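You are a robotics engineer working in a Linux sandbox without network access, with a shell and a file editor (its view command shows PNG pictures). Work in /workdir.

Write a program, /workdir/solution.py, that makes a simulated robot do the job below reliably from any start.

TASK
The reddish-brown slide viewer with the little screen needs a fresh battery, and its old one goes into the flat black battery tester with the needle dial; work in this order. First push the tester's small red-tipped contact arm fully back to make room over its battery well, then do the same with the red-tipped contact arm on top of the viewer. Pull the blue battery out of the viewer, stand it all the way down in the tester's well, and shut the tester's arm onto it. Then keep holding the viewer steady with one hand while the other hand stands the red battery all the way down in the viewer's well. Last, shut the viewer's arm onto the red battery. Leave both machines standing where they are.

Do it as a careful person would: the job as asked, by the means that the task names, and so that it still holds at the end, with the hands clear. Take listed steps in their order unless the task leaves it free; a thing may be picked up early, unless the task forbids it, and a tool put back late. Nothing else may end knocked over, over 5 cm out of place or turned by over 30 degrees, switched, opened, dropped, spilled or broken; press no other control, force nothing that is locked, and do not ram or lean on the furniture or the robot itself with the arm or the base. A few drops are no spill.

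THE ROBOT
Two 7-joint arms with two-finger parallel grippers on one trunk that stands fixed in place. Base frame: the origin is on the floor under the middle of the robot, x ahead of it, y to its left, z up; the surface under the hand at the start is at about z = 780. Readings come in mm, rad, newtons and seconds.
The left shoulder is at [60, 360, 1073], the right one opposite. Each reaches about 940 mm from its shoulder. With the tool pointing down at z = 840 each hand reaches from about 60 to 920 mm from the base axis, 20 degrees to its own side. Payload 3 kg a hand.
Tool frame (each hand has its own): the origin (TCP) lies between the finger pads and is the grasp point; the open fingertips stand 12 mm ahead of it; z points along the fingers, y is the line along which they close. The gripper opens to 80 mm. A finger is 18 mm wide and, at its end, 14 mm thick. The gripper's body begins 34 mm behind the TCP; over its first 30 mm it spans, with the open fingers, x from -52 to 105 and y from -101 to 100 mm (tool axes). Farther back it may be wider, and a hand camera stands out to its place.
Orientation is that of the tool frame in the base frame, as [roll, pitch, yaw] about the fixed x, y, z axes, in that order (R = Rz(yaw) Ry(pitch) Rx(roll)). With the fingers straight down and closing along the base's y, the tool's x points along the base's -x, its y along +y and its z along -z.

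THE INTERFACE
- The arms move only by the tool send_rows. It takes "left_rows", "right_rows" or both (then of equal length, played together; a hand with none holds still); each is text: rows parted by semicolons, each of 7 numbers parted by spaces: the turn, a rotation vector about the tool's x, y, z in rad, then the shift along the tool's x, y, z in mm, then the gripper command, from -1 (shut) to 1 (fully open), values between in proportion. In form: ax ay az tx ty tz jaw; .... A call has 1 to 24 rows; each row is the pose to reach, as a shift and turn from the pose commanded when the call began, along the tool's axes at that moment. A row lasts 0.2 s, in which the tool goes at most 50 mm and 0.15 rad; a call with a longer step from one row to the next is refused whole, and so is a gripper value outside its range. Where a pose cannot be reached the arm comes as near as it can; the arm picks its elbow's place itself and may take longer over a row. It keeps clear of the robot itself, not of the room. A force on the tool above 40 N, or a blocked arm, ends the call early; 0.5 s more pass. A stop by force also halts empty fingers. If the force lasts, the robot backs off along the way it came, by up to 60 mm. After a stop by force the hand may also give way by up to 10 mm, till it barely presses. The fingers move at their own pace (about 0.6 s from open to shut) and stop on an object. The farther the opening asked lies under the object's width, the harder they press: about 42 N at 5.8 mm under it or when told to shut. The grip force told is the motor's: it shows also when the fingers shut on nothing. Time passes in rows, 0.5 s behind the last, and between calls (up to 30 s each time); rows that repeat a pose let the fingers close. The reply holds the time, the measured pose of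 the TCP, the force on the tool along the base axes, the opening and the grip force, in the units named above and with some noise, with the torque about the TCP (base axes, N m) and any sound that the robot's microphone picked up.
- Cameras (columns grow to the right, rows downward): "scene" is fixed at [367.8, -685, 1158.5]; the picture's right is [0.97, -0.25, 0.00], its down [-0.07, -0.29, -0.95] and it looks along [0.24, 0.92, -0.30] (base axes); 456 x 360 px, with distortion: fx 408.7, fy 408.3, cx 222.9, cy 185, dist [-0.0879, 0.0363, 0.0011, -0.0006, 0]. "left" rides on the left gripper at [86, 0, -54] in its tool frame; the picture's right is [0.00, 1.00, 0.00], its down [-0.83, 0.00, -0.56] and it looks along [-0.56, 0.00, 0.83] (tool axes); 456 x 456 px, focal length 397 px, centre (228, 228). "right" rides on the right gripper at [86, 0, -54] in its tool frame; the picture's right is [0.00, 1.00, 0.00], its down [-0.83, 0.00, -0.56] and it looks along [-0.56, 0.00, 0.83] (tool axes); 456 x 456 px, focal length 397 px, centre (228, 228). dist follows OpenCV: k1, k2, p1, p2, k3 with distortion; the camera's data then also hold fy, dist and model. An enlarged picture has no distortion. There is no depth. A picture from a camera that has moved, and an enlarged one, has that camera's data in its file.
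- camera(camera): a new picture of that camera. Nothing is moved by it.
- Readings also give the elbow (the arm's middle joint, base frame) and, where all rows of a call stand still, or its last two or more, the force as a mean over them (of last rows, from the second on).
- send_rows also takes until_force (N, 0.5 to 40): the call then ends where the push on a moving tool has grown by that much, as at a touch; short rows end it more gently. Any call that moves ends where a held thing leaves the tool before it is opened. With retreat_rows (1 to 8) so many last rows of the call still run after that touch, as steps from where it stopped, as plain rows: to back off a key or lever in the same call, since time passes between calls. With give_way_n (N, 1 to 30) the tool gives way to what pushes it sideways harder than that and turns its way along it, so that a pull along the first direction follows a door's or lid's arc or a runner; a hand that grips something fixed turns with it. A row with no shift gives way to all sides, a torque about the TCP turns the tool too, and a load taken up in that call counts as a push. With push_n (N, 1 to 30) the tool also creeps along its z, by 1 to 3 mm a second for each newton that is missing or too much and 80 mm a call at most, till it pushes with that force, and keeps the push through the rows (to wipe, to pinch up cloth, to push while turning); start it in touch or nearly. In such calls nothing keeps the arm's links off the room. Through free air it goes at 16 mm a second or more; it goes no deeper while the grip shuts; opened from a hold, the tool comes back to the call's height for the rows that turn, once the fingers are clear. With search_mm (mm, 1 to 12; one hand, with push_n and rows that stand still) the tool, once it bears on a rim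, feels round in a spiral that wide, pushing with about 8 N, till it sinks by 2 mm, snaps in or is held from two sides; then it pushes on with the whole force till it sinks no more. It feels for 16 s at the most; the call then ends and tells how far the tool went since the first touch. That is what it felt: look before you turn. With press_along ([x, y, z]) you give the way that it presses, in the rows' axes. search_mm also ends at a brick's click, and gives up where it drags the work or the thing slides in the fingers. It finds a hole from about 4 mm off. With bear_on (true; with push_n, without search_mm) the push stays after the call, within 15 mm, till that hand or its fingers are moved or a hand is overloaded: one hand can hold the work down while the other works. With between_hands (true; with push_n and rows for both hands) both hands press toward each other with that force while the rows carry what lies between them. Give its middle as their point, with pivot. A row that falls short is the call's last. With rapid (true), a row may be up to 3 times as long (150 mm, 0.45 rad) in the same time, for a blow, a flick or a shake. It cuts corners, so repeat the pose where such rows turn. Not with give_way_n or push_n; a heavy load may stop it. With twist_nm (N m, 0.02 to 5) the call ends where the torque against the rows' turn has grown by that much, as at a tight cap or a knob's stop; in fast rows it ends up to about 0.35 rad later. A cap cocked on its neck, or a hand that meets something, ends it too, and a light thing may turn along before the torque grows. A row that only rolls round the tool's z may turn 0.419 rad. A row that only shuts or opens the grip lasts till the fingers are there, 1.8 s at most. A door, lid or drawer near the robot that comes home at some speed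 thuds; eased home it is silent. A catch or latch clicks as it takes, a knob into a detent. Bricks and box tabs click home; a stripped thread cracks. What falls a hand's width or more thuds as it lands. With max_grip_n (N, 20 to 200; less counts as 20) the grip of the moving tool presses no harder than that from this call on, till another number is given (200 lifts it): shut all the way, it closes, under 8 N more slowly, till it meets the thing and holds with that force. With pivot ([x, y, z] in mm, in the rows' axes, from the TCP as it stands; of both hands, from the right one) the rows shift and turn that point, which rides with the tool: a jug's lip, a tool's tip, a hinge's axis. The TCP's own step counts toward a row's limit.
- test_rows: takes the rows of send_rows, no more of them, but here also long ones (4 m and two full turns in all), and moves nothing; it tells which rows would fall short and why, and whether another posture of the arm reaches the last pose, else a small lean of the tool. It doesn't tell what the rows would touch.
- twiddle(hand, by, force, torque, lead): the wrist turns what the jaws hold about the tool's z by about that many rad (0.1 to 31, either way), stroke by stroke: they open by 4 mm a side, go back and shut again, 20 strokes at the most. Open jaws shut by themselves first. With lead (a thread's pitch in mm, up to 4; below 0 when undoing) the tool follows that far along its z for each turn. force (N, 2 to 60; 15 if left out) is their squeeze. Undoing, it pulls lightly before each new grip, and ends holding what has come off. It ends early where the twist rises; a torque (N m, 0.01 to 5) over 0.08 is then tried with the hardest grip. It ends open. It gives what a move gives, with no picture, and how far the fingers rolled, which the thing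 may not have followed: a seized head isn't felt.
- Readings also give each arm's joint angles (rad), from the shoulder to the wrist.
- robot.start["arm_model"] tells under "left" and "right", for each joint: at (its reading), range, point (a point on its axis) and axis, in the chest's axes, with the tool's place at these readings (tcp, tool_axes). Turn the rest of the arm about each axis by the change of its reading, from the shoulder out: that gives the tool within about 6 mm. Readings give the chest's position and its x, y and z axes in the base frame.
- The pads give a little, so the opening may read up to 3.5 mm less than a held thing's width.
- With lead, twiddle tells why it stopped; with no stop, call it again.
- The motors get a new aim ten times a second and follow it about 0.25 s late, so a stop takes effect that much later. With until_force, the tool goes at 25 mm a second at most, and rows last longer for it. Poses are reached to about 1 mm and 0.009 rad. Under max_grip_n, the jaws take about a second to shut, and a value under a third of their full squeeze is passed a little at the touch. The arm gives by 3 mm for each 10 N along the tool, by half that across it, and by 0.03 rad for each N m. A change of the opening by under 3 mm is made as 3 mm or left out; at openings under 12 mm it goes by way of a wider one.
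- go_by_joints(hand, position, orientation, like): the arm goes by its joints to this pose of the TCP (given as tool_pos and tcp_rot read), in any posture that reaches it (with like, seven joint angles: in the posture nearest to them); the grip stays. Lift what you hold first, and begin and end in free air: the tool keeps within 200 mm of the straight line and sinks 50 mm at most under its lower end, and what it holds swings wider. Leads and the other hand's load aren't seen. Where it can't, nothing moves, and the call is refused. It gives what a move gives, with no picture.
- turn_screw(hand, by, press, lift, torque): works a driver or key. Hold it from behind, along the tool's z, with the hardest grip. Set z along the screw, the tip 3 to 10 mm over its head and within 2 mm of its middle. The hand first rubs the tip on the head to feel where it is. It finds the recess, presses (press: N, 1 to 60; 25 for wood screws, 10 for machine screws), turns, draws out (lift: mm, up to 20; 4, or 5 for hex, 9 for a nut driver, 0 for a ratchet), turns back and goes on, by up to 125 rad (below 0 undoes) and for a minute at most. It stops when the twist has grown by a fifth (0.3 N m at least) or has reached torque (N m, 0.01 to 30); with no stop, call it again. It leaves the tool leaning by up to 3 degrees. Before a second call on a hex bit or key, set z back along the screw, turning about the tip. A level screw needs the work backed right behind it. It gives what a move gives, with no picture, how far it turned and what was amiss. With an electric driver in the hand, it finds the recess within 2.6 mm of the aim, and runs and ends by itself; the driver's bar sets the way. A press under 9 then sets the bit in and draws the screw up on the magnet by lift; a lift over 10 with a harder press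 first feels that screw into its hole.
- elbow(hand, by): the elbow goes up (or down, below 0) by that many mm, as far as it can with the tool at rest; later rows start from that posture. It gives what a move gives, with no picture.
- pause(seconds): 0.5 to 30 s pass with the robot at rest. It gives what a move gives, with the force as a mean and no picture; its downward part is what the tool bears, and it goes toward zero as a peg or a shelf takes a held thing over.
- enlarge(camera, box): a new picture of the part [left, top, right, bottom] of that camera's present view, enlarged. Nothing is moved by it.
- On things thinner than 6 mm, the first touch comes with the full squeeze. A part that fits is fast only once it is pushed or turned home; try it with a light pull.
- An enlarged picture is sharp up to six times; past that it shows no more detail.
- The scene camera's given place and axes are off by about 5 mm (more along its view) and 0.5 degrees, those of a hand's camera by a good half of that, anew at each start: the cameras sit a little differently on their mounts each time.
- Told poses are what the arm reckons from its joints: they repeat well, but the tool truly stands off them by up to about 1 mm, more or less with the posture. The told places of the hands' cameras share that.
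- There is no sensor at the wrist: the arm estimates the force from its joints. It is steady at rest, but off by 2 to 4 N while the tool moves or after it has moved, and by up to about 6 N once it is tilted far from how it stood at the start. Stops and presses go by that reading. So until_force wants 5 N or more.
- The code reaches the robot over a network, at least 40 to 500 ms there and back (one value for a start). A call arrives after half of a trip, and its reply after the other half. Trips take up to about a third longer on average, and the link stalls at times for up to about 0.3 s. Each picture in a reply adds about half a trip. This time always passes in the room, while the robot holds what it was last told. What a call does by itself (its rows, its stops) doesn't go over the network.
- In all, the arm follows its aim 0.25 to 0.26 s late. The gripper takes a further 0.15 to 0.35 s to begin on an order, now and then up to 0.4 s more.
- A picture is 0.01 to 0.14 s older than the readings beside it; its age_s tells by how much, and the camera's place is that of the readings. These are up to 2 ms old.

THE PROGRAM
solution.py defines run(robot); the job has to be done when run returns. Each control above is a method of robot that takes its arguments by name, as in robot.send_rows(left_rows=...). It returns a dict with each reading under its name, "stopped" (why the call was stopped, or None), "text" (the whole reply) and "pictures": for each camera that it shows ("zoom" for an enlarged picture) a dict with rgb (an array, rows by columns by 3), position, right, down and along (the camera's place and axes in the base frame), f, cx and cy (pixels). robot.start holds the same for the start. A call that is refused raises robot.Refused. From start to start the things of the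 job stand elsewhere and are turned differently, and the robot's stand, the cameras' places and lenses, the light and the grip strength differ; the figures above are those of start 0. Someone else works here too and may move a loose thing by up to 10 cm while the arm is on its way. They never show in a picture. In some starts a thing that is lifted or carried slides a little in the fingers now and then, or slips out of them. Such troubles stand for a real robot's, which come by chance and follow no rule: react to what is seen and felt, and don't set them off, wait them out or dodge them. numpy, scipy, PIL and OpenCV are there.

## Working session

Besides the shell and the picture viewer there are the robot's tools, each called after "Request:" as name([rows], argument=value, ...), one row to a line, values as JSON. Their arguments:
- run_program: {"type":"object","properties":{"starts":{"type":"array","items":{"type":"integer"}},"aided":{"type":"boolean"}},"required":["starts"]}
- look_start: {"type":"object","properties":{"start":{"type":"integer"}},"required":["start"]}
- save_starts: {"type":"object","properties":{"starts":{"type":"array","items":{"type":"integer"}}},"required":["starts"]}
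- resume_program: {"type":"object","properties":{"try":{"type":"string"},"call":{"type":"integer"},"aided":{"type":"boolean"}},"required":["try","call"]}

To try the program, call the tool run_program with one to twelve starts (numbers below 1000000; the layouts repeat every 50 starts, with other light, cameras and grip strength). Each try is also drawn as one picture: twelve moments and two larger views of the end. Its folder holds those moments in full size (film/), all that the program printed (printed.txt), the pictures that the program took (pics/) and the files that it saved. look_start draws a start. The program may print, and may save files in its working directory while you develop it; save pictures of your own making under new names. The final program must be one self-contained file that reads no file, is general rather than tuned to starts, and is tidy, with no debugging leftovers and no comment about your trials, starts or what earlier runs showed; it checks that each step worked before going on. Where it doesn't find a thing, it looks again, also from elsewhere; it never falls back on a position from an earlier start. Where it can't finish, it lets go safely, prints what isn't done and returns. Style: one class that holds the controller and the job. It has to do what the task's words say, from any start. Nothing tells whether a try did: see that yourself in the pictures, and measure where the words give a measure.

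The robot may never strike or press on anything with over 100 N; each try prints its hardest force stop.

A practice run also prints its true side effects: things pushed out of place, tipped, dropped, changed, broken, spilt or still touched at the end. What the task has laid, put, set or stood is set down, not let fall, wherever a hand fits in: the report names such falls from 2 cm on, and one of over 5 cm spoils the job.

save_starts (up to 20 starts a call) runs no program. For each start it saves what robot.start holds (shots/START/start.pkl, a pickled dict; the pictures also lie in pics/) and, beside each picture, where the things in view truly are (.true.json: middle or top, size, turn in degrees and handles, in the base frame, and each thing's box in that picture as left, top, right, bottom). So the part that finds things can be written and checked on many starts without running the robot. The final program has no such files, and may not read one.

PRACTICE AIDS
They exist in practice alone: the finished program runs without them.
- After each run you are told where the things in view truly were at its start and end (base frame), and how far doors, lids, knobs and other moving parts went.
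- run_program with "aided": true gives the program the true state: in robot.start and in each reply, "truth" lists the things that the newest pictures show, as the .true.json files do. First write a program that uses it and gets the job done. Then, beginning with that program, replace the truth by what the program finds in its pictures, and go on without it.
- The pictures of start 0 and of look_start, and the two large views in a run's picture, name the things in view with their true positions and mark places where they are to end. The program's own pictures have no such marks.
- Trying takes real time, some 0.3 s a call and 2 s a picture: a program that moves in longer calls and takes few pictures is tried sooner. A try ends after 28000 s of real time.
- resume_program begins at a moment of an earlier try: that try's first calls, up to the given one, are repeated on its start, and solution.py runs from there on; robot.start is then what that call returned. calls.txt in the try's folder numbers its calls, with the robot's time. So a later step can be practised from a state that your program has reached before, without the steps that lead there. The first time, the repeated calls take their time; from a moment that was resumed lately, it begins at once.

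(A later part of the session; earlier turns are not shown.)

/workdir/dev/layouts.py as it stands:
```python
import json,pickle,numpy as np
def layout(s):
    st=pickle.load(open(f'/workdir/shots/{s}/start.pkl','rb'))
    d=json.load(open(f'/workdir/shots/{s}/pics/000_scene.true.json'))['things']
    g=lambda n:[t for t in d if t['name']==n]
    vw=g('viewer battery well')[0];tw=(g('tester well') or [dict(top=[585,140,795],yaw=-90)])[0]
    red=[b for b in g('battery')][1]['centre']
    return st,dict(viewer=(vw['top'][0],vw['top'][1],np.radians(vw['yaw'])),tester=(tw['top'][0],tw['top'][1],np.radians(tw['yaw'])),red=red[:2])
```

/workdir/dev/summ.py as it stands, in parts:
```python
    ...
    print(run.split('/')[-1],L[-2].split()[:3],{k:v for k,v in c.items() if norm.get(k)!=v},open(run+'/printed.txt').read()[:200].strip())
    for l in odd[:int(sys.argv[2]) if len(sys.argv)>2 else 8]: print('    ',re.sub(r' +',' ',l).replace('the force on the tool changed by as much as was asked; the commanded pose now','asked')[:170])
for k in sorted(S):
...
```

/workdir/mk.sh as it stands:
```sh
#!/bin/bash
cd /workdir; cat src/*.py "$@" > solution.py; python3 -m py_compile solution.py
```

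```bash
cd /workdir && sed -E 's/ +/ /g; s/the force on the tool changed by as much as was asked; the commanded pose now/asked/' runs/030_start40/log.txt | cut -c1-175 | head -60
```

```text
 193 306 0 > find_cell red
 193 307 1 = sight_in_well #1 red viewer -> fit(0 0.00 [702.2 -215.1 850.0 0.000 0.000]) ERR 74.2 -115.1 45.0 tilt 0.0 TRUE 180
 193 310 1 = seek_cell #1 red -> fit(0 0.00 0) 
 193 313 2 = sight_in_well #2 red viewer -> fit(36 0.20 [702.7 -214.0 850.0 0.000 0.000]) ERR 74.7 -114.0 45.0 tilt 0.0 TRUE 180
 193 316 2 = seek_cell #2 red -> fit(43 0.20 [666.0 -227.0 868.0 3.792 1.571]) ERR 38.0 -127.0 63.0 tilt 90.0 TRUE 180
 201 323 3 = face viewer 0.20 -> right 
 201 323 4 = sight_in_well #3 red viewer -> fit(26 0.16 [703.8 -215.7 849.9 0.000 0.000]) ERR 75.8 -115.7 44.9 tilt 0.0 TRUE 180
 201 326 4 = seek_cell #3 red -> fit(62 0.17 [707.8 -222.9 868.3 0.180 1.571]) ERR 79.8 -122.9 63.3 tilt 90.0 TRUE 180
 206 332 5 = overlook right 590 -190 -> True 
 206 332 6 = sight_in_well #4 red viewer -> fit(33 0.23 [704.1 -211.4 850.0 0.000 0.000]) ERR 76.1 -111.4 45.0 tilt 0.0 TRUE 180
 206 335 6 = seek_cell #4 red -> fit(43 0.80 [630.1 -98.3 804.8 0.000 0.000]) ERR 2.1 1.7 -0.2 tilt 0.0 TRUE 180
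 206 335 6 > pick red viewer
 206 336 6 = pair_up viewer _ -> (way(right c1 lean0.30 g[0.300 3.142]), way(left c10 lean1.09)) 
 213 346 9 = sight_loose #5 red [630.1 -98.3 804.8 0.000 0.000] -> fit(43 0.75 [628.5 -100.4 804.6 0.000 3.142]) ERR 0.5 -0.4 -0.4 tilt 180.0 TRUE 180
 214 347 10 > pick red viewer
 222 360 14 = sight_loose #6 red [628.5 -100.4 804.6 0.000 3.142] -> fit(54 0.66 [628.4 -99.9 804.7 0.000 3.142]) ERR 0.4 0.1 -0.3 tilt 180.0 TRUE 180
 225 365 16 = sight_loose #7 red [628.4 -99.9 804.7 0.000 3.142] -> fit(81 0.62 [629.5 -100.0 803.6 0.000 3.142]) ERR 1.5 -0.0 -1.4 tilt 180.0 TRUE 180
 227 369 18 = sight_loose #8 red [629.5 -100.0 803.6 0.000 3.142] -> fit(67 0.58 [631.8 -103.2 804.0 0.000 3.142]) ERR 3.8 -3.2 -1.0 tilt 180.0 TRUE 180
 231 377 20 = grasp left [631.8 -103.2 804.0 0.000 3.142] 910.14 -> None w 24.7
 231 377 20 > insert left red viewer
 231 377 20 = pair_up viewer _ -> (None, None) 
 231 377 20 = pair_up viewer _ -> (None, None) 
 231 377 20 = pair_up viewer _ -> (None, None) 
 231 377 20 = pair_up viewer _ -> (None, None) 
 231 377 20 > set_down left red
 245 401 26 = release left 46.70 886.75 -> None 
 245 402 27 = sight_arm #9 viewer -> fit(0 0.00 [724.5 -211.1 875.0 1.143] tell 144.4) deg 65.5 TRUE 100.0
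 247 406 28 = face viewer 0.50 -> left 
 247 407 29 = sight_machine #10 viewer fit(104 0.97 [704.3 -212.9 779.5 -1.465]) ERR 1.3 1.1 -0.5 yaw 0.0
 247 407 29 = sight_arm #10 viewer -> fit(34 0.74 [724.6 -210.8 874.5 1.755] tell 2.0) deg 100.6 TRUE 100.0
 254 415 31 = face viewer 0.50 -> right 
 254 416 32 = sight_machine #11 viewer fit(104 0.97 [703.8 -212.3 779.4 -1.472]) ERR 0.8 1.7 -0.6 yaw -0.3
 254 416 32 = sight_arm #11 viewer -> fit(36 0.39 [724.1 -210.3 874.4 1.759] tell 3.3) deg 100.8 TRUE 100.0
 257 421 33 = face viewer 0.50 -> left 
 257 422 34 = sight_machine #12 viewer fit(104 0.97 [704.1 -212.6 779.6 -1.467]) ERR 1.1 1.4 -0.4 yaw -0.0
 257 422 34 = sight_arm #12 viewer -> fit(34 0.82 [724.4 -210.5 874.6 1.747] tell 2.7) deg 100.1 TRUE 100.0
 257 422 34 < insert left red viewer -> False 
 257 422 34 > pick red viewer
 266 434 37 = sight_loose #13 red [470.8 4.001 793.0 -2.863 1.571] -> fit(63 0.77 [469.2 12.4 792.9 -2.856 1.571]) ERR 0.2 0.4 -0.1 tilt 90.0 TRUE 90
 269 439 39 = sight_loose #14 red [469.2 12.4 792.9 -2.856 1.571] -> fit(65 0.80 [469.1 12.9 792.6 -2.864 1.571]) ERR 0.1 0.9 -0.4 tilt 90.0 TRUE 90
 271 444 41 = sight_loose #15 red [469.1 12.9 792.6 -2.864 1.571] -> fit(67 0.81 [469.3 12.9 792.6 -2.862 1.571]) ERR 0.3 0.9 -0.4 tilt 90.0 TRUE 90
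 275 450 43 = grasp right [469.3 12.9 792.6 -2.862 1.571] 882.00 -> None w 24.7
 275 450 43 > insert right red viewer
 275 451 43 = pair_up viewer _ -> (way(right c14 lean0.66 g[0.663 0.000]), way(left c8 lean1.04)) 
 282 462 45 > hold way(left c8 lean1.04)
 290 478 50 STOP hold stopped in row 10 (left hand): asked l short [-0.656 0.284 -4.676] F [0.2, -0.1, 3.2]
 292 482 51 < hold way(left c8 lean1.04) -> True 
 292 482 51 > lower right red viewer
 292 483 52 = sight_machine #17 viewer fit(103 0.95 [705.4 -213.0 779.2 -1.475]) ERR 2.4 1.0 -0.8 yaw -0.5
 292 484 52 = sight_load #17 red -> fit(57 0.69 [704.1 -212.7 935.0 0.403 0.003]) ERR 1.1 0.3 0.0 tilt 0.2 TRUE 1
 295 496 54 = sight_load #18 red -> fit(56 0.74 [704.9 -213.1 885.1 0.403 0.003]) ERR 1.9 -0.1 0.1 tilt 0.2 TRUE 1
 299 507 55 STOP lower stopped in row 13 (right hand): asked short [1.376 0.542 -7.3] F [1.7, -1.2, -1.7]
 303 515 57 = release right 38.00 953.05 -> None 
 303 515 57 < lower right red viewer -> True 
 303 516 58 = sight_machine #19 viewer fit(82 0.95 [705.1 -213.2 779.7 -1.473]) ERR 1.1 0.8 -0.3 yaw -0.4
 303 516 58 = sight_in_well #19 red viewer -> fit(38 0.71 [703.9 -212.9 850.2 0.000 0.000]) ERR 1.9 0.1 0.2 tilt 0.0 TRUE 0
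 303 516 58 < insert right red viewer -> True 
 303 516 58 > swing viewer False
 303 516 58 = pair_up viewer _ -> (way(right c2 lean0.36), way(left c0 lean1.04)) 
 309 530 62 = sight_machine #20 viewer fit(62 1.00 [703.6 -213.3 780.1 -1.471]) ERR -0.4 0.7 0.1 yaw -0.3
```

View /workdir/runs/030_start40/film.png

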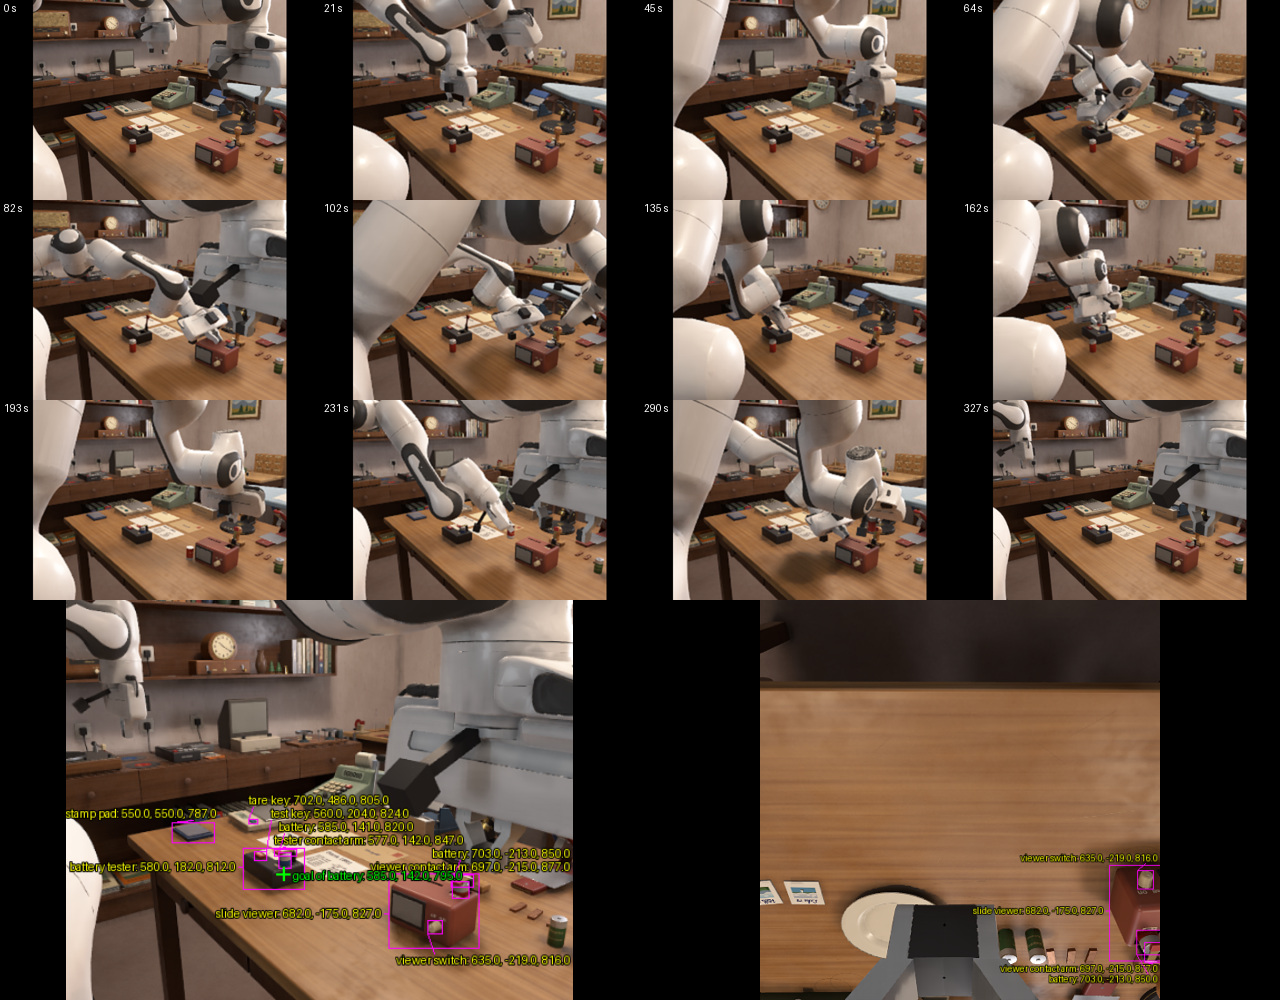

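```bash
cd /workdir && ./mk.sh && grep -n "lying" dev/mock.py | head -5; grep -n "TROUBLE\|argv" dev/mock.py | head -12; ./mk.sh dev/aid.py
```

```text
32:        s.C[c]=np.r_[xy,793,s.rng.uniform(-3,3) if P[2]>800 else P[3],np.pi/2];s.notes.append('lying')
68:  for n in map(int,sys.argv[2:]):
69:    r=Mock(n,float(sys.argv[1]));t=time.time();b=Seer(r);b.work()
```

Request:
run_program(starts=[90,92,93,94,97,98,128,135,137,139,130,131], aided=true)

```text
start 90: the program ran to its end; ended at 253 s after 140 calls; force stops 0; side effects: none; picture: runs/031_start90/film.png
truly, at the start (base frame, mm): tester contact arm middle [577.0, 140.0, 846.0], turned to -0.0 degrees (shut 0.0, open 100.0); viewer contact arm middle [696.0, -214.0, 877.0], turned to 1.8 degrees (shut 0.0, open 100.0); battery middle [703.0, -214.0, 850.0], turned 96.0 degrees; tester well top [585.0, 140.0, 795.0], turned -90.0 degrees; slide viewer middle [682.0, -175.0, 827.0], turned -84.0 degrees; battery middle [499.0, 78.0, 805.0], turned 158.0 degrees; viewer battery well top [703.0, -214.0, 825.0], turned -84.0 degrees; test key middle [560.0, 202.0, 824.0], slid to -0.0 (shut 0.0, open 4.0); battery tester middle [580.0, 180.0, 812.0], turned -90.0 degrees; viewer switch middle [635.0, -218.0, 816.0], turned to 0.0 degrees (shut 0.0, open 60.0); old statement middle [722.0, 160.0, 780.0], turned -92.0 degrees; rechargeable battery middle [800.0, -340.0, 805.0], turned -71.0 degrees; book plate middle [722.0, 335.0, 780.0], turned -88.0 degrees; rechargeable battery middle [800.0, -385.0, 805.0], turned -180.0 degrees; battery middle [800.0, -430.0, 805.0], turned -157.0 degrees; seed envelope middle [850.0, 160.0, 780.0], turned -89.0 degrees
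truly, at the end (base frame, mm): tester contact arm middle [578.0, 141.0, 847.0], turned to 1.6 degrees (shut 0.0, open 100.0); viewer contact arm middle [696.0, -212.0, 877.0], turned to 1.3 degrees (shut 0.0, open 100.0); battery middle [586.0, 140.0, 820.0], turned 77.0 degrees; tester well top [586.0, 141.0, 795.0], turned -90.0 degrees; slide viewer middle [682.0, -172.0, 827.0], turned -84.0 degrees; battery middle [703.0, -211.0, 850.0], turned -73.0 degrees; viewer battery well top [704.0, -211.0, 825.0], turned -84.0 degrees; stamp pad middle [550.0, 550.0, 787.0], turned 90.0 degrees; test key middle [561.0, 203.0, 824.0], slid to -0.0 (shut 0.0, open 4.0); viewer switch middle [635.0, -216.0, 816.0], turned to 0.0 degrees (shut 0.0, open 60.0); battery tester middle [581.0, 181.0, 812.0], turned -90.0 degrees
truly, parts that move: tester contact arm turns from 0 (shut) to 100 (open) degrees: -0 at the start, -0 to 100 on the way, 1.6 at the end; viewer contact arm turns from 0 (shut) to 100 (open) degrees: 1.8 at the start, 1.2 to 100 on the way, 1.3 at the end; test key slides from 0 (shut) to 4 (open) mm: -0 at the start, -0 to -0 on the way, -0 at the end; viewer switch turns from 0 (shut) to 60 (open) degrees: 0 at the start, 0 to 0 on the way, 0 at the end; sorting table left drawer slides from 0 (shut) to 288 (open) mm: 0 at the start, 0 to 0 on the way, 0 at the end; tare key slides from 0 (shut) to 4 (open) mm: -0 at the start, -0 to -0 on the way, -0 at the end; sorting table middle drawer slides from 0 (shut) to 288 (open) mm: 0 at the start, 0 to 0 on the way, 0 at the end; number wheel turns from 0 (shut) to 270 (open) degrees: 0 at the start, 0 to 0 on the way, 0 at the end

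start 92: the program ran to its end; ended at 295 s after 163 calls; force stops 0; side effects: none; picture: runs/031_start92/film.png
truly, at the start (base frame, mm): tester contact arm middle [577.0, 140.0, 846.0], turned to -0.0 degrees (shut 0.0, open 100.0); viewer contact arm middle [791.0, 9.0, 877.0], turned to 1.8 degrees (shut 0.0, open 100.0); battery middle [793.0, 16.0, 850.0], turned 165.0 degrees; tester well top [585.0, 140.0, 795.0], turned -90.0 degrees; slide viewer middle [749.0, 10.0, 827.0], turned -15.0 degrees; battery middle [645.0, 41.0, 805.0], turned 10.0 degrees; viewer battery well top [793.0, 17.0, 825.0], turned -15.0 degrees; test key middle [560.0, 202.0, 824.0], slid to -0.0 (shut 0.0, open 4.0); battery tester middle [580.0, 180.0, 812.0], turned -90.0 degrees; book plate middle [722.0, 335.0, 780.0], turned -88.0 degrees; viewer switch middle [773.0, -49.0, 816.0], turned to 0.0 degrees (shut 0.0, open 60.0); tare key middle [702.0, 486.0, 805.0], slid to -0.0 (shut 0.0, open 4.0); old statement middle [722.0, 160.0, 780.0], turned -92.0 degrees; rechargeable battery middle [800.0, -340.0, 805.0], turned -71.0 degrees; stamp pad middle [550.0, 550.0, 787.0], turned 90.0 degrees; record card middle [850.0, 335.0, 780.0], turned -90.0 degrees
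truly, at the end (base frame, mm): tester contact arm middle [578.0, 140.0, 847.0], turned to 1.4 degrees (shut 0.0, open 100.0); viewer contact arm middle [791.0, 8.0, 877.0], turned to 1.4 degrees (shut 0.0, open 100.0); battery middle [584.0, 140.0, 820.0], turned 69.0 degrees; tester well top [585.0, 140.0, 795.0], turned -90.0 degrees; slide viewer middle [749.0, 10.0, 827.0], turned -16.0 degrees; battery middle [793.0, 17.0, 850.0], turned 107.0 degrees; viewer battery well top [793.0, 16.0, 825.0], turned -16.0 degrees; stamp pad middle [550.0, 550.0, 787.0], turned 90.0 degrees; test key middle [560.0, 202.0, 824.0], slid to -0.0 (shut 0.0, open 4.0); tare key middle [702.0, 486.0, 805.0], slid to -0.0 (shut 0.0, open 4.0)
truly, parts that move: tester contact arm turns from 0 (shut) to 100 (open) degrees: -0 at the start, -0 to 100 on the way, 1.4 at the end; viewer contact arm turns from 0 (shut) to 100 (open) degrees: 1.8 at the start, 1.3 to 100 on the way, 1.4 at the end; test key slides from 0 (shut) to 4 (open) mm: -0 at the start, -0 to -0 on the way, -0 at the end; viewer switch turns from 0 (shut) to 60 (open) degrees: 0 at the start, 0 to 0 on the way, 0 at the end; tare key slides from 0 (shut) to 4 (open) mm: -0 at the start, -0 to -0 on the way, -0 at the end; desk stapler lever turns from 0 (shut) to 36 (open) degrees: -0 at the start, -0 to -0 on the way, -0 at the end; seal press lever turns from 0 (shut) to 36 (open) degrees: -0 at the start, -0 to -0 on the way, -0 at the end

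start 93: the program ran to its end; ended at 266 s after 144 calls; force stops 0; side effects: none; picture: runs/031_start93/film.png
truly, at the start (base frame, mm): tester contact arm middle [577.0, 140.0, 846.0], turned to -0.0 degrees (shut 0.0, open 100.0); viewer contact arm middle [677.0, 1.0, 877.0], turned to 1.8 degrees (shut 0.0, open 100.0); battery middle [678.0, 9.0, 850.0], turned 173.0 degrees; tester well top [585.0, 140.0, 795.0], turned -90.0 degrees; slide viewer middle [635.0, -4.0, 827.0], turned -7.0 degrees; battery middle [445.0, 79.0, 805.0], turned 145.0 degrees; viewer battery well top [678.0, 9.0, 825.0], turned -7.0 degrees; test key middle [560.0, 202.0, 824.0], slid to -0.0 (shut 0.0, open 4.0); viewer switch middle [668.0, -59.0, 816.0], turned to 0.0 degrees (shut 0.0, open 60.0); battery tester middle [580.0, 180.0, 812.0], turned -90.0 degrees; book plate middle [722.0, 335.0, 780.0], turned -88.0 degrees; tare key middle [702.0, 486.0, 805.0], slid to -0.0 (shut 0.0, open 4.0); stamp pad middle [550.0, 550.0, 787.0], turned 90.0 degrees; rechargeable battery middle [800.0, -340.0, 805.0], turned -71.0 degrees; old statement middle [722.0, 160.0, 780.0], turned -92.0 degrees; rubber stamp middle [875.0, -120.0, 819.0], turned -90.0 degrees
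truly, at the end (base frame, mm): tester contact arm middle [578.0, 141.0, 847.0], turned to 1.5 degrees (shut 0.0, open 100.0); viewer contact arm middle [678.0, 3.0, 877.0], turned to 1.6 degrees (shut 0.0, open 100.0); battery middle [585.0, 142.0, 820.0], turned 64.0 degrees; tester well top [586.0, 141.0, 795.0], turned -90.0 degrees; slide viewer middle [636.0, -3.0, 827.0], turned -6.0 degrees; battery middle [679.0, 11.0, 850.0], turned 112.0 degrees; viewer battery well top [678.0, 10.0, 825.0], turned -6.0 degrees; stamp pad middle [550.0, 550.0, 787.0], turned 90.0 degrees; test key middle [561.0, 203.0, 824.0], slid to -0.0 (shut 0.0, open 4.0); tare key middle [702.0, 486.0, 805.0], slid to -0.0 (shut 0.0, open 4.0); battery tester middle [581.0, 181.0, 812.0], turned -90.0 degrees
truly, parts that move: tester contact arm turns from 0 (shut) to 100 (open) degrees: -0 at the start, -0 to 100 on the way, 1.5 at the end; viewer contact arm turns from 0 (shut) to 100 (open) degrees: 1.8 at the start, 1.3 to 100 on the way, 1.6 at the end; test key slides from 0 (shut) to 4 (open) mm: -0 at the start, -0 to -0 on the way, -0 at the end; viewer switch turns from 0 (shut) to 60 (open) degrees: 0 at the start, 0 to 0 on the way, 0 at the end; tare key slides from 0 (shut) to 4 (open) mm: -0 at the start, -0 to -0 on the way, -0 at the end; seal press lever turns from 0 (shut) to 36 (open) degrees: -0 at the start, -0 to -0 on the way, -0 at the end

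start 94: the program ran to its end; ended at 270 s after 138 calls; force stops 0; side effects: none; picture: runs/031_start94/film.png
truly, at the start (base frame, mm): tester contact arm middle [577.0, 90.0, 846.0], turned to -0.0 degrees (shut 0.0, open 100.0); viewer contact arm middle [506.0, -169.0, 877.0], turned to 1.8 degrees (shut 0.0, open 100.0); battery middle [514.0, -168.0, 850.0], turned 99.0 degrees; tester well top [585.0, 90.0, 795.0], turned -90.0 degrees; slide viewer middle [490.0, -130.0, 827.0], turned -81.0 degrees; battery middle [622.0, -189.0, 805.0], turned -36.0 degrees; viewer battery well top [514.0, -168.0, 825.0], turned -81.0 degrees; test key middle [560.0, 152.0, 824.0], slid to -0.0 (shut 0.0, open 4.0); battery tester middle [580.0, 130.0, 812.0], turned -90.0 degrees; old statement middle [722.0, 110.0, 780.0], turned -92.0 degrees; viewer switch middle [445.0, -177.0, 816.0], turned to 0.0 degrees (shut 0.0, open 60.0); book plate middle [722.0, 285.0, 780.0], turned -88.0 degrees; rechargeable battery middle [800.0, -390.0, 805.0], turned -71.0 degrees; rechargeable battery middle [800.0, -435.0, 805.0], turned -180.0 degrees; battery middle [800.0, -480.0, 805.0], turned -157.0 degrees; seed envelope middle [850.0, 110.0, 780.0], turned -89.0 degrees
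truly, at the end (base frame, mm): tester contact arm middle [578.0, 90.0, 847.0], turned to 1.6 degrees (shut 0.0, open 100.0); viewer contact arm middle [506.0, -167.0, 877.0], turned to 1.5 degrees (shut 0.0, open 100.0); battery middle [586.0, 91.0, 820.0], turned 77.0 degrees; tester well top [586.0, 90.0, 795.0], turned -90.0 degrees; slide viewer middle [490.0, -128.0, 827.0], turned -81.0 degrees; battery middle [513.0, -165.0, 850.0], turned 134.0 degrees; viewer battery well top [514.0, -166.0, 825.0], turned -81.0 degrees; stamp pad middle [550.0, 500.0, 787.0], turned 90.0 degrees; viewer switch middle [445.0, -174.0, 816.0], turned to 0.0 degrees (shut 0.0, open 60.0); test key middle [560.0, 152.0, 824.0], slid to -0.0 (shut 0.0, open 4.0)
truly, parts that move: tester contact arm turns from 0 (shut) to 100 (open) degrees: -0 at the start, -0 to 100 on the way, 1.6 at the end; viewer contact arm turns from 0 (shut) to 100 (open) degrees: 1.8 at the start, 1.1 to 100 on the way, 1.5 at the end; test key slides from 0 (shut) to 4 (open) mm: -0 at the start, -0 to -0 on the way, -0 at the end; viewer switch turns from 0 (shut) to 60 (open) degrees: 0 at the start, 0 to 0 on the way, 0 at the end; tare key slides from 0 (shut) to 4 (open) mm: -0 at the start, -0 to -0 on the way, -0 at the end

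start 97: the program ran to its end; ended at 266 s after 149 calls; force stops 0; side effects: none; picture: runs/031_start97/film.png
truly, at the start (base frame, mm): tester contact arm middle [627.0, 190.0, 846.0], turned to -0.0 degrees (shut 0.0, open 100.0); viewer contact arm middle [623.0, -111.0, 877.0], turned to 1.8 degrees (shut 0.0, open 100.0); battery middle [629.0, -106.0, 850.0], turned 133.0 degrees; tester well top [635.0, 190.0, 795.0], turned -90.0 degrees; slide viewer middle [588.0, -88.0, 827.0], turned -47.0 degrees; battery middle [591.0, 17.0, 805.0], turned 66.0 degrees; viewer battery well top [628.0, -106.0, 825.0], turned -47.0 degrees; test key middle [610.0, 252.0, 824.0], slid to -0.0 (shut 0.0, open 4.0); viewer switch middle [577.0, -152.0, 816.0], turned to 0.0 degrees (shut 0.0, open 60.0); battery tester middle [630.0, 230.0, 812.0], turned -90.0 degrees; rechargeable battery middle [850.0, -290.0, 805.0], turned -71.0 degrees; rechargeable battery middle [850.0, -335.0, 805.0], turned -180.0 degrees; battery middle [850.0, -380.0, 805.0], turned -157.0 degrees; old statement middle [772.0, 210.0, 780.0], turned -92.0 degrees
truly, at the end (base frame, mm): tester contact arm middle [630.0, 190.0, 847.0], turned to 1.4 degrees (shut 0.0, open 100.0); viewer contact arm middle [623.0, -109.0, 877.0], turned to 1.5 degrees (shut 0.0, open 100.0); battery middle [637.0, 190.0, 820.0], turned 81.0 degrees; tester well top [638.0, 190.0, 795.0], turned -88.0 degrees; slide viewer middle [587.0, -86.0, 827.0], turned -46.0 degrees; battery middle [628.0, -103.0, 850.0], turned -114.0 degrees; viewer battery well top [628.0, -104.0, 825.0], turned -46.0 degrees; stamp pad middle [600.0, 600.0, 787.0], turned 90.0 degrees; test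 key middle [611.0, 251.0, 824.0], slid to -0.0 (shut 0.0, open 4.0); battery tester middle [632.0, 230.0, 812.0], turned -88.0 degrees
truly, parts that move: tester contact arm turns from 0 (shut) to 100 (open) degrees: -0 at the start, -0 to 100 on the way, 1.4 at the end; viewer contact arm turns from 0 (shut) to 100 (open) degrees: 1.8 at the start, 1.2 to 100 on the way, 1.5 at the end; test key slides from 0 (shut) to 4 (open) mm: -0 at the start, -0 to -0 on the way, -0 at the end; viewer switch turns from 0 (shut) to 60 (open) degrees: 0 at the start, 0 to 0 on the way, 0 at the end; tare key slides from 0 (shut) to 4 (open) mm: -0 at the start, -0 to -0 on the way, -0 at the end

start 98: the program ran to its end; ended at 262 s after 131 calls; force stops 0; side effects: none; picture: runs/031_start98/film.png
truly, at the start (base frame, mm): tester contact arm middle [577.0, 90.0, 846.0], turned to -0.0 degrees (shut 0.0, open 100.0); viewer contact arm middle [623.0, -308.0, 877.0], turned to 1.8 degrees (shut 0.0, open 100.0); battery middle [622.0, -300.0, 850.0], turned -167.0 degrees; tester well top [585.0, 90.0, 795.0], turned -90.0 degrees; slide viewer middle [585.0, -327.0, 827.0], turned 13.0 degrees; battery middle [650.0, 28.0, 805.0], turned -62.0 degrees; viewer battery well top [621.0, -300.0, 825.0], turned 13.0 degrees; viewer switch middle [635.0, -368.0, 816.0], turned to 0.0 degrees (shut 0.0, open 60.0); test key middle [560.0, 152.0, 824.0], slid to -0.0 (shut 0.0, open 4.0); battery tester middle [580.0, 130.0, 812.0], turned -90.0 degrees; rechargeable battery middle [800.0, -390.0, 805.0], turned -71.0 degrees; rechargeable battery middle [800.0, -435.0, 805.0], turned -180.0 degrees; battery middle [800.0, -480.0, 805.0],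 turned -157.0 degrees
truly, at the end (base frame, mm): tester contact arm middle [578.0, 90.0, 847.0], turned to 1.4 degrees (shut 0.0, open 100.0); viewer contact arm middle [619.0, -307.0, 877.0], turned to 1.7 degrees (shut 0.0, open 100.0); battery middle [584.0, 90.0, 820.0], turned 60.0 degrees; tester well top [585.0, 90.0, 795.0], turned -90.0 degrees; slide viewer middle [581.0, -326.0, 827.0], turned 13.0 degrees; battery middle [616.0, -299.0, 850.0], turned -114.0 degrees; viewer battery well top [617.0, -300.0, 825.0], turned 13.0 degrees; viewer switch middle [630.0, -368.0, 816.0], turned to 0.0 degrees (shut 0.0, open 60.0); test key middle [560.0, 152.0, 824.0], slid to -0.0 (shut 0.0, open 4.0)
truly, parts that move: tester contact arm turns from 0 (shut) to 100 (open) degrees: -0 at the start, -0 to 100 on the way, 1.4 at the end; viewer contact arm turns from 0 (shut) to 100 (open) degrees: 1.8 at the start, 1.2 to 100 on the way, 1.7 at the end; viewer switch turns from 0 (shut) to 60 (open) degrees: 0 at the start, 0 to 0 on the way, 0 at the end; test key slides from 0 (shut) to 4 (open) mm: -0 at the start, -0 to -0 on the way, -0 at the end; tare key slides from 0 (shut) to 4 (open) mm: -0 at the start, -0 to -0 on the way, -0 at the end; coin counter switch slides from 0 (shut) to 25 (open) mm: 0 at the start, 0 to 0 on the way, 0 at the end

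start 128: the program ran to its end; ended at 267 s after 139 calls; force stops 0; side effects: none; picture: runs/031_start128/film.png
truly, at the start (base frame, mm): tester contact arm middle [577.0, 90.0, 846.0], turned to -0.0 degrees (shut 0.0, open 100.0); viewer contact arm middle [587.0, -346.0, 877.0], turned to 1.8 degrees (shut 0.0, open 100.0); battery middle [584.0, -352.0, 850.0], turned -23.0 degrees; tester well top [585.0, 90.0, 795.0], turned -90.0 degrees; slide viewer middle [628.0, -352.0, 827.0], turned 157.0 degrees; battery middle [547.0, 8.0, 805.0], turned 149.0 degrees; viewer battery well top [584.0, -352.0, 825.0], turned 157.0 degrees; test key middle [560.0, 152.0, 824.0], slid to -0.0 (shut 0.0, open 4.0); battery tester middle [580.0, 130.0, 812.0], turned -90.0 degrees; viewer switch middle [613.0, -290.0, 816.0], turned to 0.0 degrees (shut 0.0, open 60.0); old statement middle [722.0, 110.0, 780.0], turned -92.0 degrees; rechargeable battery middle [800.0, -435.0, 805.0], turned -180.0 degrees; battery middle [800.0, -480.0, 805.0], turned -157.0 degrees; rechargeable battery middle [800.0, -390.0, 805.0], turned -71.0 degrees; seed envelope middle [850.0, 110.0, 780.0], turned -89.0 degrees; coin saucer middle [770.0, -610.0, 789.0], turned 90.0 degrees
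truly, at the end (base frame, mm): tester contact arm middle [578.0, 91.0, 847.0], turned to 1.5 degrees (shut 0.0, open 100.0); viewer contact arm middle [587.0, -347.0, 877.0], turned to 1.5 degrees (shut 0.0, open 100.0); battery middle [585.0, 90.0, 820.0], turned 52.0 degrees; tester well top [585.0, 91.0, 795.0], turned -90.0 degrees; slide viewer middle [628.0, -354.0, 827.0], turned 157.0 degrees; battery middle [583.0, -354.0, 850.0], turned -82.0 degrees; viewer battery well top [584.0, -354.0, 825.0], turned 157.0 degrees; viewer switch middle [612.0, -291.0, 816.0], turned to 0.0 degrees (shut 0.0, open 60.0); test key middle [560.0, 153.0, 824.0], slid to -0.0 (shut 0.0, open 4.0)
truly, parts that move: tester contact arm turns from 0 (shut) to 100 (open) degrees: -0 at the start, -0 to 100 on the way, 1.5 at the end; viewer contact arm turns from 0 (shut) to 100 (open) degrees: 1.8 at the start, 1.3 to 100 on the way, 1.5 at the end; test key slides from 0 (shut) to 4 (open) mm: -0 at the start, -0 to -0 on the way, -0 at the end; viewer switch turns from 0 (shut) to 60 (open) degrees: 0 at the start, 0 to 0 on the way, 0 at the end; tare key slides from 0 (shut) to 4 (open) mm: -0 at the start, -0 to -0 on the way, -0 at the end; sorting table middle drawer slides from 0 (shut) to 288 (open) mm: 0 at the start, 0 to 0 on the way, 0 at the end; seal press lever turns from 0 (shut) to 36 (open) degrees: -0 at the start, -0 to -0 on the way, -0 at the end

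start 135: the program ran to its end; ended at 269 s after 141 calls; force stops 0; side effects: none; picture: runs/031_start135/film.png
truly, at the start (base frame, mm): tester contact arm middle [577.0, 190.0, 846.0], turned to -0.0 degrees (shut 0.0, open 100.0); viewer contact arm middle [808.0, -117.0, 877.0], turned to 1.8 degrees (shut 0.0, open 100.0); battery middle [815.0, -114.0, 850.0], turned 111.0 degrees; tester well top [585.0, 190.0, 795.0], turned -90.0 degrees; slide viewer middle [784.0, -82.0, 827.0], turned -69.0 degrees; battery middle [527.0, -101.0, 805.0], turned 90.0 degrees; viewer battery well top [815.0, -114.0, 825.0], turned -69.0 degrees; test key middle [560.0, 252.0, 824.0], slid to -0.0 (shut 0.0, open 4.0); battery tester middle [580.0, 230.0, 812.0], turned -90.0 degrees; viewer switch middle [750.0, -137.0, 816.0], turned to 0.0 degrees (shut 0.0, open 60.0); old statement middle [722.0, 210.0, 780.0], turned -92.0 degrees; rechargeable battery middle [800.0, -290.0, 805.0], turned -71.0 degrees; rechargeable battery middle [800.0, -335.0, 805.0], turned -180.0 degrees; battery middle [800.0, -380.0, 805.0], turned -157.0 degrees; book plate middle [722.0, 385.0, 780.0], turned -88.0 degrees; staple strip middle [865.0, -250.0, 783.0], turned -76.0 degrees
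truly, at the end (base frame, mm): tester contact arm middle [578.0, 193.0, 847.0], turned to 1.4 degrees (shut 0.0, open 100.0); viewer contact arm middle [810.0, -116.0, 877.0], turned to 1.4 degrees (shut 0.0, open 100.0); battery middle [586.0, 193.0, 820.0], turned 100.0 degrees; tester well top [585.0, 193.0, 795.0], turned -91.0 degrees; slide viewer middle [785.0, -81.0, 827.0], turned -68.0 degrees; battery middle [817.0, -112.0, 850.0], turned 90.0 degrees; viewer battery well top [816.0, -113.0, 825.0], turned -68.0 degrees; stamp pad middle [550.0, 600.0, 787.0], turned 90.0 degrees; battery tester middle [581.0, 233.0, 812.0], turned -91.0 degrees
truly, parts that move: tester contact arm turns from 0 (shut) to 100 (open) degrees: -0 at the start, -0 to 100 on the way, 1.4 at the end; viewer contact arm turns from 0 (shut) to 100 (open) degrees: 1.8 at the start, 1.2 to 100 on the way, 1.4 at the end; test key slides from 0 (shut) to 4 (open) mm: -0 at the start, -0 to -0 on the way, -0 at the end; viewer switch turns from 0 (shut) to 60 (open) degrees: 0 at the start, 0 to 0 on the way, 0 at the end; tare key slides from 0 (shut) to 4 (open) mm: -0 at the start, -0 to -0 on the way, -0 at the end; desk stapler lever turns from 0 (shut) to 36 (open) degrees: -0 at the start, -0 to -0 on the way, -0 at the end; seal press lever turns from 0 (shut) to 36 (open) degrees: -0 at the start, -0 to -0 on the way, -0 at the end; number wheel turns from 0 (shut) to 270 (open) degrees: 0 at the start, 0 to 0 on the way, 0 at the end

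start 137: the program ran to its end; ended at 262 s after 139 calls; force stops 0; side effects: none; picture: runs/031_start137/film.png
truly, at the start (base frame, mm): tester contact arm middle [577.0, 190.0, 846.0], turned to -0.0 degrees (shut 0.0, open 100.0); viewer contact arm middle [635.0, -196.0, 877.0], turned to 1.8 degrees (shut 0.0, open 100.0); battery middle [633.0, -204.0, 850.0], turned -14.0 degrees; tester well top [585.0, 190.0, 795.0], turned -90.0 degrees; slide viewer middle [678.0, -196.0, 827.0], turned 166.0 degrees; battery middle [696.0, -38.0, 805.0], turned 108.0 degrees; viewer battery well top [634.0, -204.0, 825.0], turned 166.0 degrees; test key middle [560.0, 252.0, 824.0], slid to -0.0 (shut 0.0, open 4.0); battery tester middle [580.0, 230.0, 812.0], turned -90.0 degrees; viewer switch middle [652.0, -137.0, 816.0], turned to 0.0 degrees (shut 0.0, open 60.0); old statement middle [722.0, 210.0, 780.0], turned -92.0 degrees; rechargeable battery middle [800.0, -290.0, 805.0], turned -71.0 degrees; rechargeable battery middle [800.0, -335.0, 805.0], turned -180.0 degrees; battery middle [800.0, -380.0, 805.0], turned -157.0 degrees; book plate middle [722.0, 385.0, 780.0], turned -88.0 degrees; staple strip middle [865.0, -250.0, 783.0], turned -76.0 degrees
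truly, at the end (base frame, mm): tester contact arm middle [579.0, 190.0, 847.0], turned to 1.4 degrees (shut 0.0, open 100.0); viewer contact arm middle [637.0, -199.0, 877.0], turned to 1.4 degrees (shut 0.0, open 100.0); battery middle [586.0, 191.0, 820.0], turned 73.0 degrees; tester well top [586.0, 190.0, 795.0], turned -89.0 degrees; slide viewer middle [679.0, -198.0, 827.0], turned 168.0 degrees; battery middle [635.0, -207.0, 850.0], turned 38.0 degrees; test key middle [560.0, 252.0, 824.0], slid to -0.0 (shut 0.0, open 4.0); battery tester middle [581.0, 230.0, 812.0], turned -89.0 degrees
truly, parts that move: tester contact arm turns from 0 (shut) to 100 (open) degrees: -0 at the start, -0 to 100 on the way, 1.4 at the end; viewer contact arm turns from 0 (shut) to 100 (open) degrees: 1.8 at the start, 1.1 to 100 on the way, 1.4 at the end; test key slides from 0 (shut) to 4 (open) mm: -0 at the start, -0 to -0 on the way, -0 at the end; viewer switch turns from 0 (shut) to 60 (open) degrees: 0 at the start, 0 to 0 on the way, 0 at the end; tare key slides from 0 (shut) to 4 (open) mm: -0 at the start, -0 to -0 on the way, -0 at the end; number wheel turns from 0 (shut) to 270 (open) degrees: 0 at the start, 0 to 0 on the way, 0 at the end

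start 139: the program ran to its end; ended at 240 s after 132 calls; force stops 0; side effects: none; picture: runs/031_start139/film.png
truly, at the start (base frame, mm): tester contact arm middle [577.0, 140.0, 846.0], turned to -0.0 degrees (shut 0.0, open 100.0); viewer contact arm middle [776.0, -150.0, 877.0], turned to 1.8 degrees (shut 0.0, open 100.0); battery middle [769.0, -147.0, 850.0], turned -112.0 degrees; tester well top [585.0, 140.0, 795.0], turned -90.0 degrees; slide viewer middle [770.0, -192.0, 827.0], turned 68.0 degrees; battery middle [590.0, -127.0, 805.0], turned -118.0 degrees; viewer battery well top [769.0, -147.0, 825.0], turned 68.0 degrees; test key middle [560.0, 202.0, 824.0], slid to -0.0 (shut 0.0, open 4.0); battery tester middle [580.0, 180.0, 812.0], turned -90.0 degrees; old statement middle [722.0, 160.0, 780.0], turned -92.0 degrees; rechargeable battery middle [800.0, -340.0, 805.0], turned -71.0 degrees; rechargeable battery middle [800.0, -385.0, 805.0], turned -180.0 degrees; battery middle [800.0, -430.0, 805.0], turned -157.0 degrees; book plate middle [722.0, 335.0, 780.0], turned -88.0 degrees; viewer switch middle [832.0, -175.0, 816.0], turned to 0.0 degrees (shut 0.0, open 60.0); seed envelope middle [850.0, 160.0, 780.0], turned -89.0 degrees
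truly, at the end (base frame, mm): tester contact arm middle [578.0, 140.0, 847.0], turned to 1.5 degrees (shut 0.0, open 100.0); viewer contact arm middle [774.0, -149.0, 877.0], turned to 1.4 degrees (shut 0.0, open 100.0); battery middle [586.0, 141.0, 820.0], turned 79.0 degrees; tester well top [586.0, 140.0, 795.0], turned -90.0 degrees; slide viewer middle [769.0, -191.0, 827.0], turned 69.0 degrees; battery middle [767.0, -145.0, 850.0], turned -155.0 degrees; viewer battery well top [767.0, -146.0, 825.0], turned 69.0 degrees; test key middle [560.0, 202.0, 824.0], slid to -0.0 (shut 0.0, open 4.0); battery tester middle [580.0, 180.0, 812.0], turned -90.0 degrees
truly, parts that move: tester contact arm turns from 0 (shut) to 100 (open) degrees: -0 at the start, -0 to 100 on the way, 1.5 at the end; viewer contact arm turns from 0 (shut) to 100 (open) degrees: 1.8 at the start, 1.2 to 100 on the way, 1.4 at the end; test key slides from 0 (shut) to 4 (open) mm: -0 at the start, -0 to -0 on the way, -0 at the end; viewer switch turns from 0 (shut) to 60 (open) degrees: 0 at the start, 0 to 0 on the way, 0 at the end; tare key slides from 0 (shut) to 4 (open) mm: -0 at the start, -0 to -0 on the way, -0 at the end; desk stapler lever turns from 0 (shut) to 36 (open) degrees: -0 at the start, -0 to -0 on the way, -0 at the end; number wheel turns from 0 (shut) to 270 (open) degrees: 0 at the start, 0 to 0 on the way, 0 at the end; seal press lever turns from 0 (shut) to 36 (open) degrees: -0 at the start, -0 to -0 on the way, -0 at the end

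start 130: the program ran to its end; ended at 239 s after 130 calls; force stops 0; side effects: none; picture: runs/031_start130/film.png
truly, at the start (base frame, mm): tester contact arm middle [577.0, 190.0, 846.0], turned to -0.0 degrees (shut 0.0, open 100.0); viewer contact arm middle [436.0, -155.0, 877.0], turned to 1.8 degrees (shut 0.0, open 100.0); battery middle [436.0, -163.0, 850.0], turned 3.0 degrees; tester well top [585.0, 190.0, 795.0], turned -90.0 degrees; slide viewer middle [476.0, -144.0, 827.0], turned -177.0 degrees; battery middle [623.0, 106.0, 805.0], turned 172.0 degrees; viewer battery well top [436.0, -163.0, 825.0], turned -177.0 degrees; test key middle [560.0, 252.0, 824.0], slid to -0.0 (shut 0.0, open 4.0); battery tester middle [580.0, 230.0, 812.0], turned -90.0 degrees; rechargeable battery middle [800.0, -335.0, 805.0], turned -180.0 degrees; rechargeable battery middle [800.0, -290.0, 805.0], turned -71.0 degrees; battery middle [800.0, -380.0, 805.0], turned -157.0 degrees; old statement middle [722.0, 210.0, 780.0], turned -92.0 degrees; coin saucer middle [770.0, -510.0, 789.0], turned 90.0 degrees; book plate middle [722.0, 385.0, 780.0], turned -88.0 degrees; staple strip middle [865.0, -250.0, 783.0], turned -76.0 degrees
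truly, at the end (base frame, mm): tester contact arm middle [578.0, 191.0, 847.0], turned to 1.5 degrees (shut 0.0, open 100.0); viewer contact arm middle [436.0, -156.0, 877.0], turned to 1.4 degrees (shut 0.0, open 100.0); battery middle [585.0, 191.0, 820.0], turned 87.0 degrees; tester well top [585.0, 191.0, 795.0], turned -90.0 degrees; slide viewer middle [476.0, -144.0, 827.0], turned -177.0 degrees; battery middle [436.0, -164.0, 850.0], turned -174.0 degrees; viewer battery well top [436.0, -164.0, 825.0], turned -177.0 degrees; stamp pad middle [550.0, 600.0, 787.0], turned 90.0 degrees; test key middle [560.0, 253.0, 824.0], slid to -0.0 (shut 0.0, open 4.0); battery tester middle [580.0, 231.0, 812.0], turned -90.0 degrees
truly, parts that move: tester contact arm turns from 0 (shut) to 100 (open) degrees: -0 at the start, -0 to 100 on the way, 1.5 at the end; viewer contact arm turns from 0 (shut) to 100 (open) degrees: 1.8 at the start, 1.2 to 100 on the way, 1.4 at the end; test key slides from 0 (shut) to 4 (open) mm: -0 at the start, -0 to -0 on the way, -0 at the end; viewer switch turns from 0 (shut) to 60 (open) degrees: 0 at the start, 0 to 0 on the way, 0 at the end; sorting table left drawer slides from 0 (shut) to 288 (open) mm: 0 at the start, 0 to 0 on the way, 0 at the end; tare key slides from 0 (shut) to 4 (open) mm: -0 at the start, -0 to -0 on the way, -0 at the end; sorting table middle drawer slides from 0 (shut) to 288 (open) mm: 0 at the start, 0 to 0 on the way, 0 at the end

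start 131: the program ran to its end; ended at 258 s after 138 calls; force stops 0; side effects: none; picture: runs/031_start131/film.png
truly, at the start (base frame, mm): tester contact arm middle [577.0, 190.0, 846.0], turned to -0.0 degrees (shut 0.0, open 100.0); viewer contact arm middle [707.0, -210.0, 877.0], turned to 1.8 degrees (shut 0.0, open 100.0); battery middle [714.0, -211.0, 850.0], turned 78.0 degrees; tester well top [585.0, 190.0, 795.0], turned -90.0 degrees; slide viewer middle [706.0, -168.0, 827.0], turned -102.0 degrees; battery middle [706.0, 32.0, 805.0], turned -162.0 degrees; viewer battery well top [714.0, -211.0, 825.0], turned -102.0 degrees; test key middle [560.0, 252.0, 824.0], slid to -0.0 (shut 0.0, open 4.0); battery tester middle [580.0, 230.0, 812.0], turned -90.0 degrees; viewer switch middle [647.0, -195.0, 816.0], turned to 0.0 degrees (shut 0.0, open 60.0); old statement middle [722.0, 210.0, 780.0], turned -92.0 degrees; book plate middle [722.0, 385.0, 780.0], turned -88.0 degrees; rechargeable battery middle [800.0, -290.0, 805.0], turned -71.0 degrees; rechargeable battery middle [800.0, -335.0, 805.0], turned -180.0 degrees; battery middle [800.0, -380.0, 805.0], turned -157.0 degrees; seed envelope middle [850.0, 210.0, 780.0], turned -89.0 degrees
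truly, at the end (base frame, mm): tester contact arm middle [578.0, 193.0, 847.0], turned to 1.4 degrees (shut 0.0, open 100.0); viewer contact arm middle [708.0, -209.0, 877.0], turned to 1.8 degrees (shut 0.0, open 100.0); battery middle [585.0, 193.0, 820.0], turned 88.0 degrees; tester well top [585.0, 192.0, 795.0], turned -90.0 degrees; slide viewer middle [706.0, -167.0, 827.0], turned -102.0 degrees; battery middle [716.0, -210.0, 850.0], turned -54.0 degrees; viewer battery well top [715.0, -211.0, 825.0], turned -102.0 degrees; test key middle [561.0, 255.0, 824.0], slid to -0.0 (shut 0.0, open 4.0); battery tester middle [581.0, 233.0, 812.0], turned -90.0 degrees
truly, parts that move: tester contact arm turns from 0 (shut) to 100 (open) degrees: -0 at the start, -0 to 100 on the way, 1.4 at the end; viewer contact arm turns from 0 (shut) to 100 (open) degrees: 1.8 at the start, 1.1 to 100 on the way, 1.8 at the end; test key slides from 0 (shut) to 4 (open) mm: -0 at the start, -0 to -0 on the way, -0 at the end; viewer switch turns from 0 (shut) to 60 (open) degrees: 0 at the start, 0 to 0 on the way, 0 at the end; tare key slides from 0 (shut) to 4 (open) mm: -0 at the start, -0 to -0 on the way, -0 at the end; number wheel turns from 0 (shut) to 270 (open) degrees: 0 at the start, 0 to 0 on the way, 0 at the end; coin counter switch slides from 0 (shut) to 25 (open) mm: 0 at the start, 0 to 0 on the way, 0 at the end
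```

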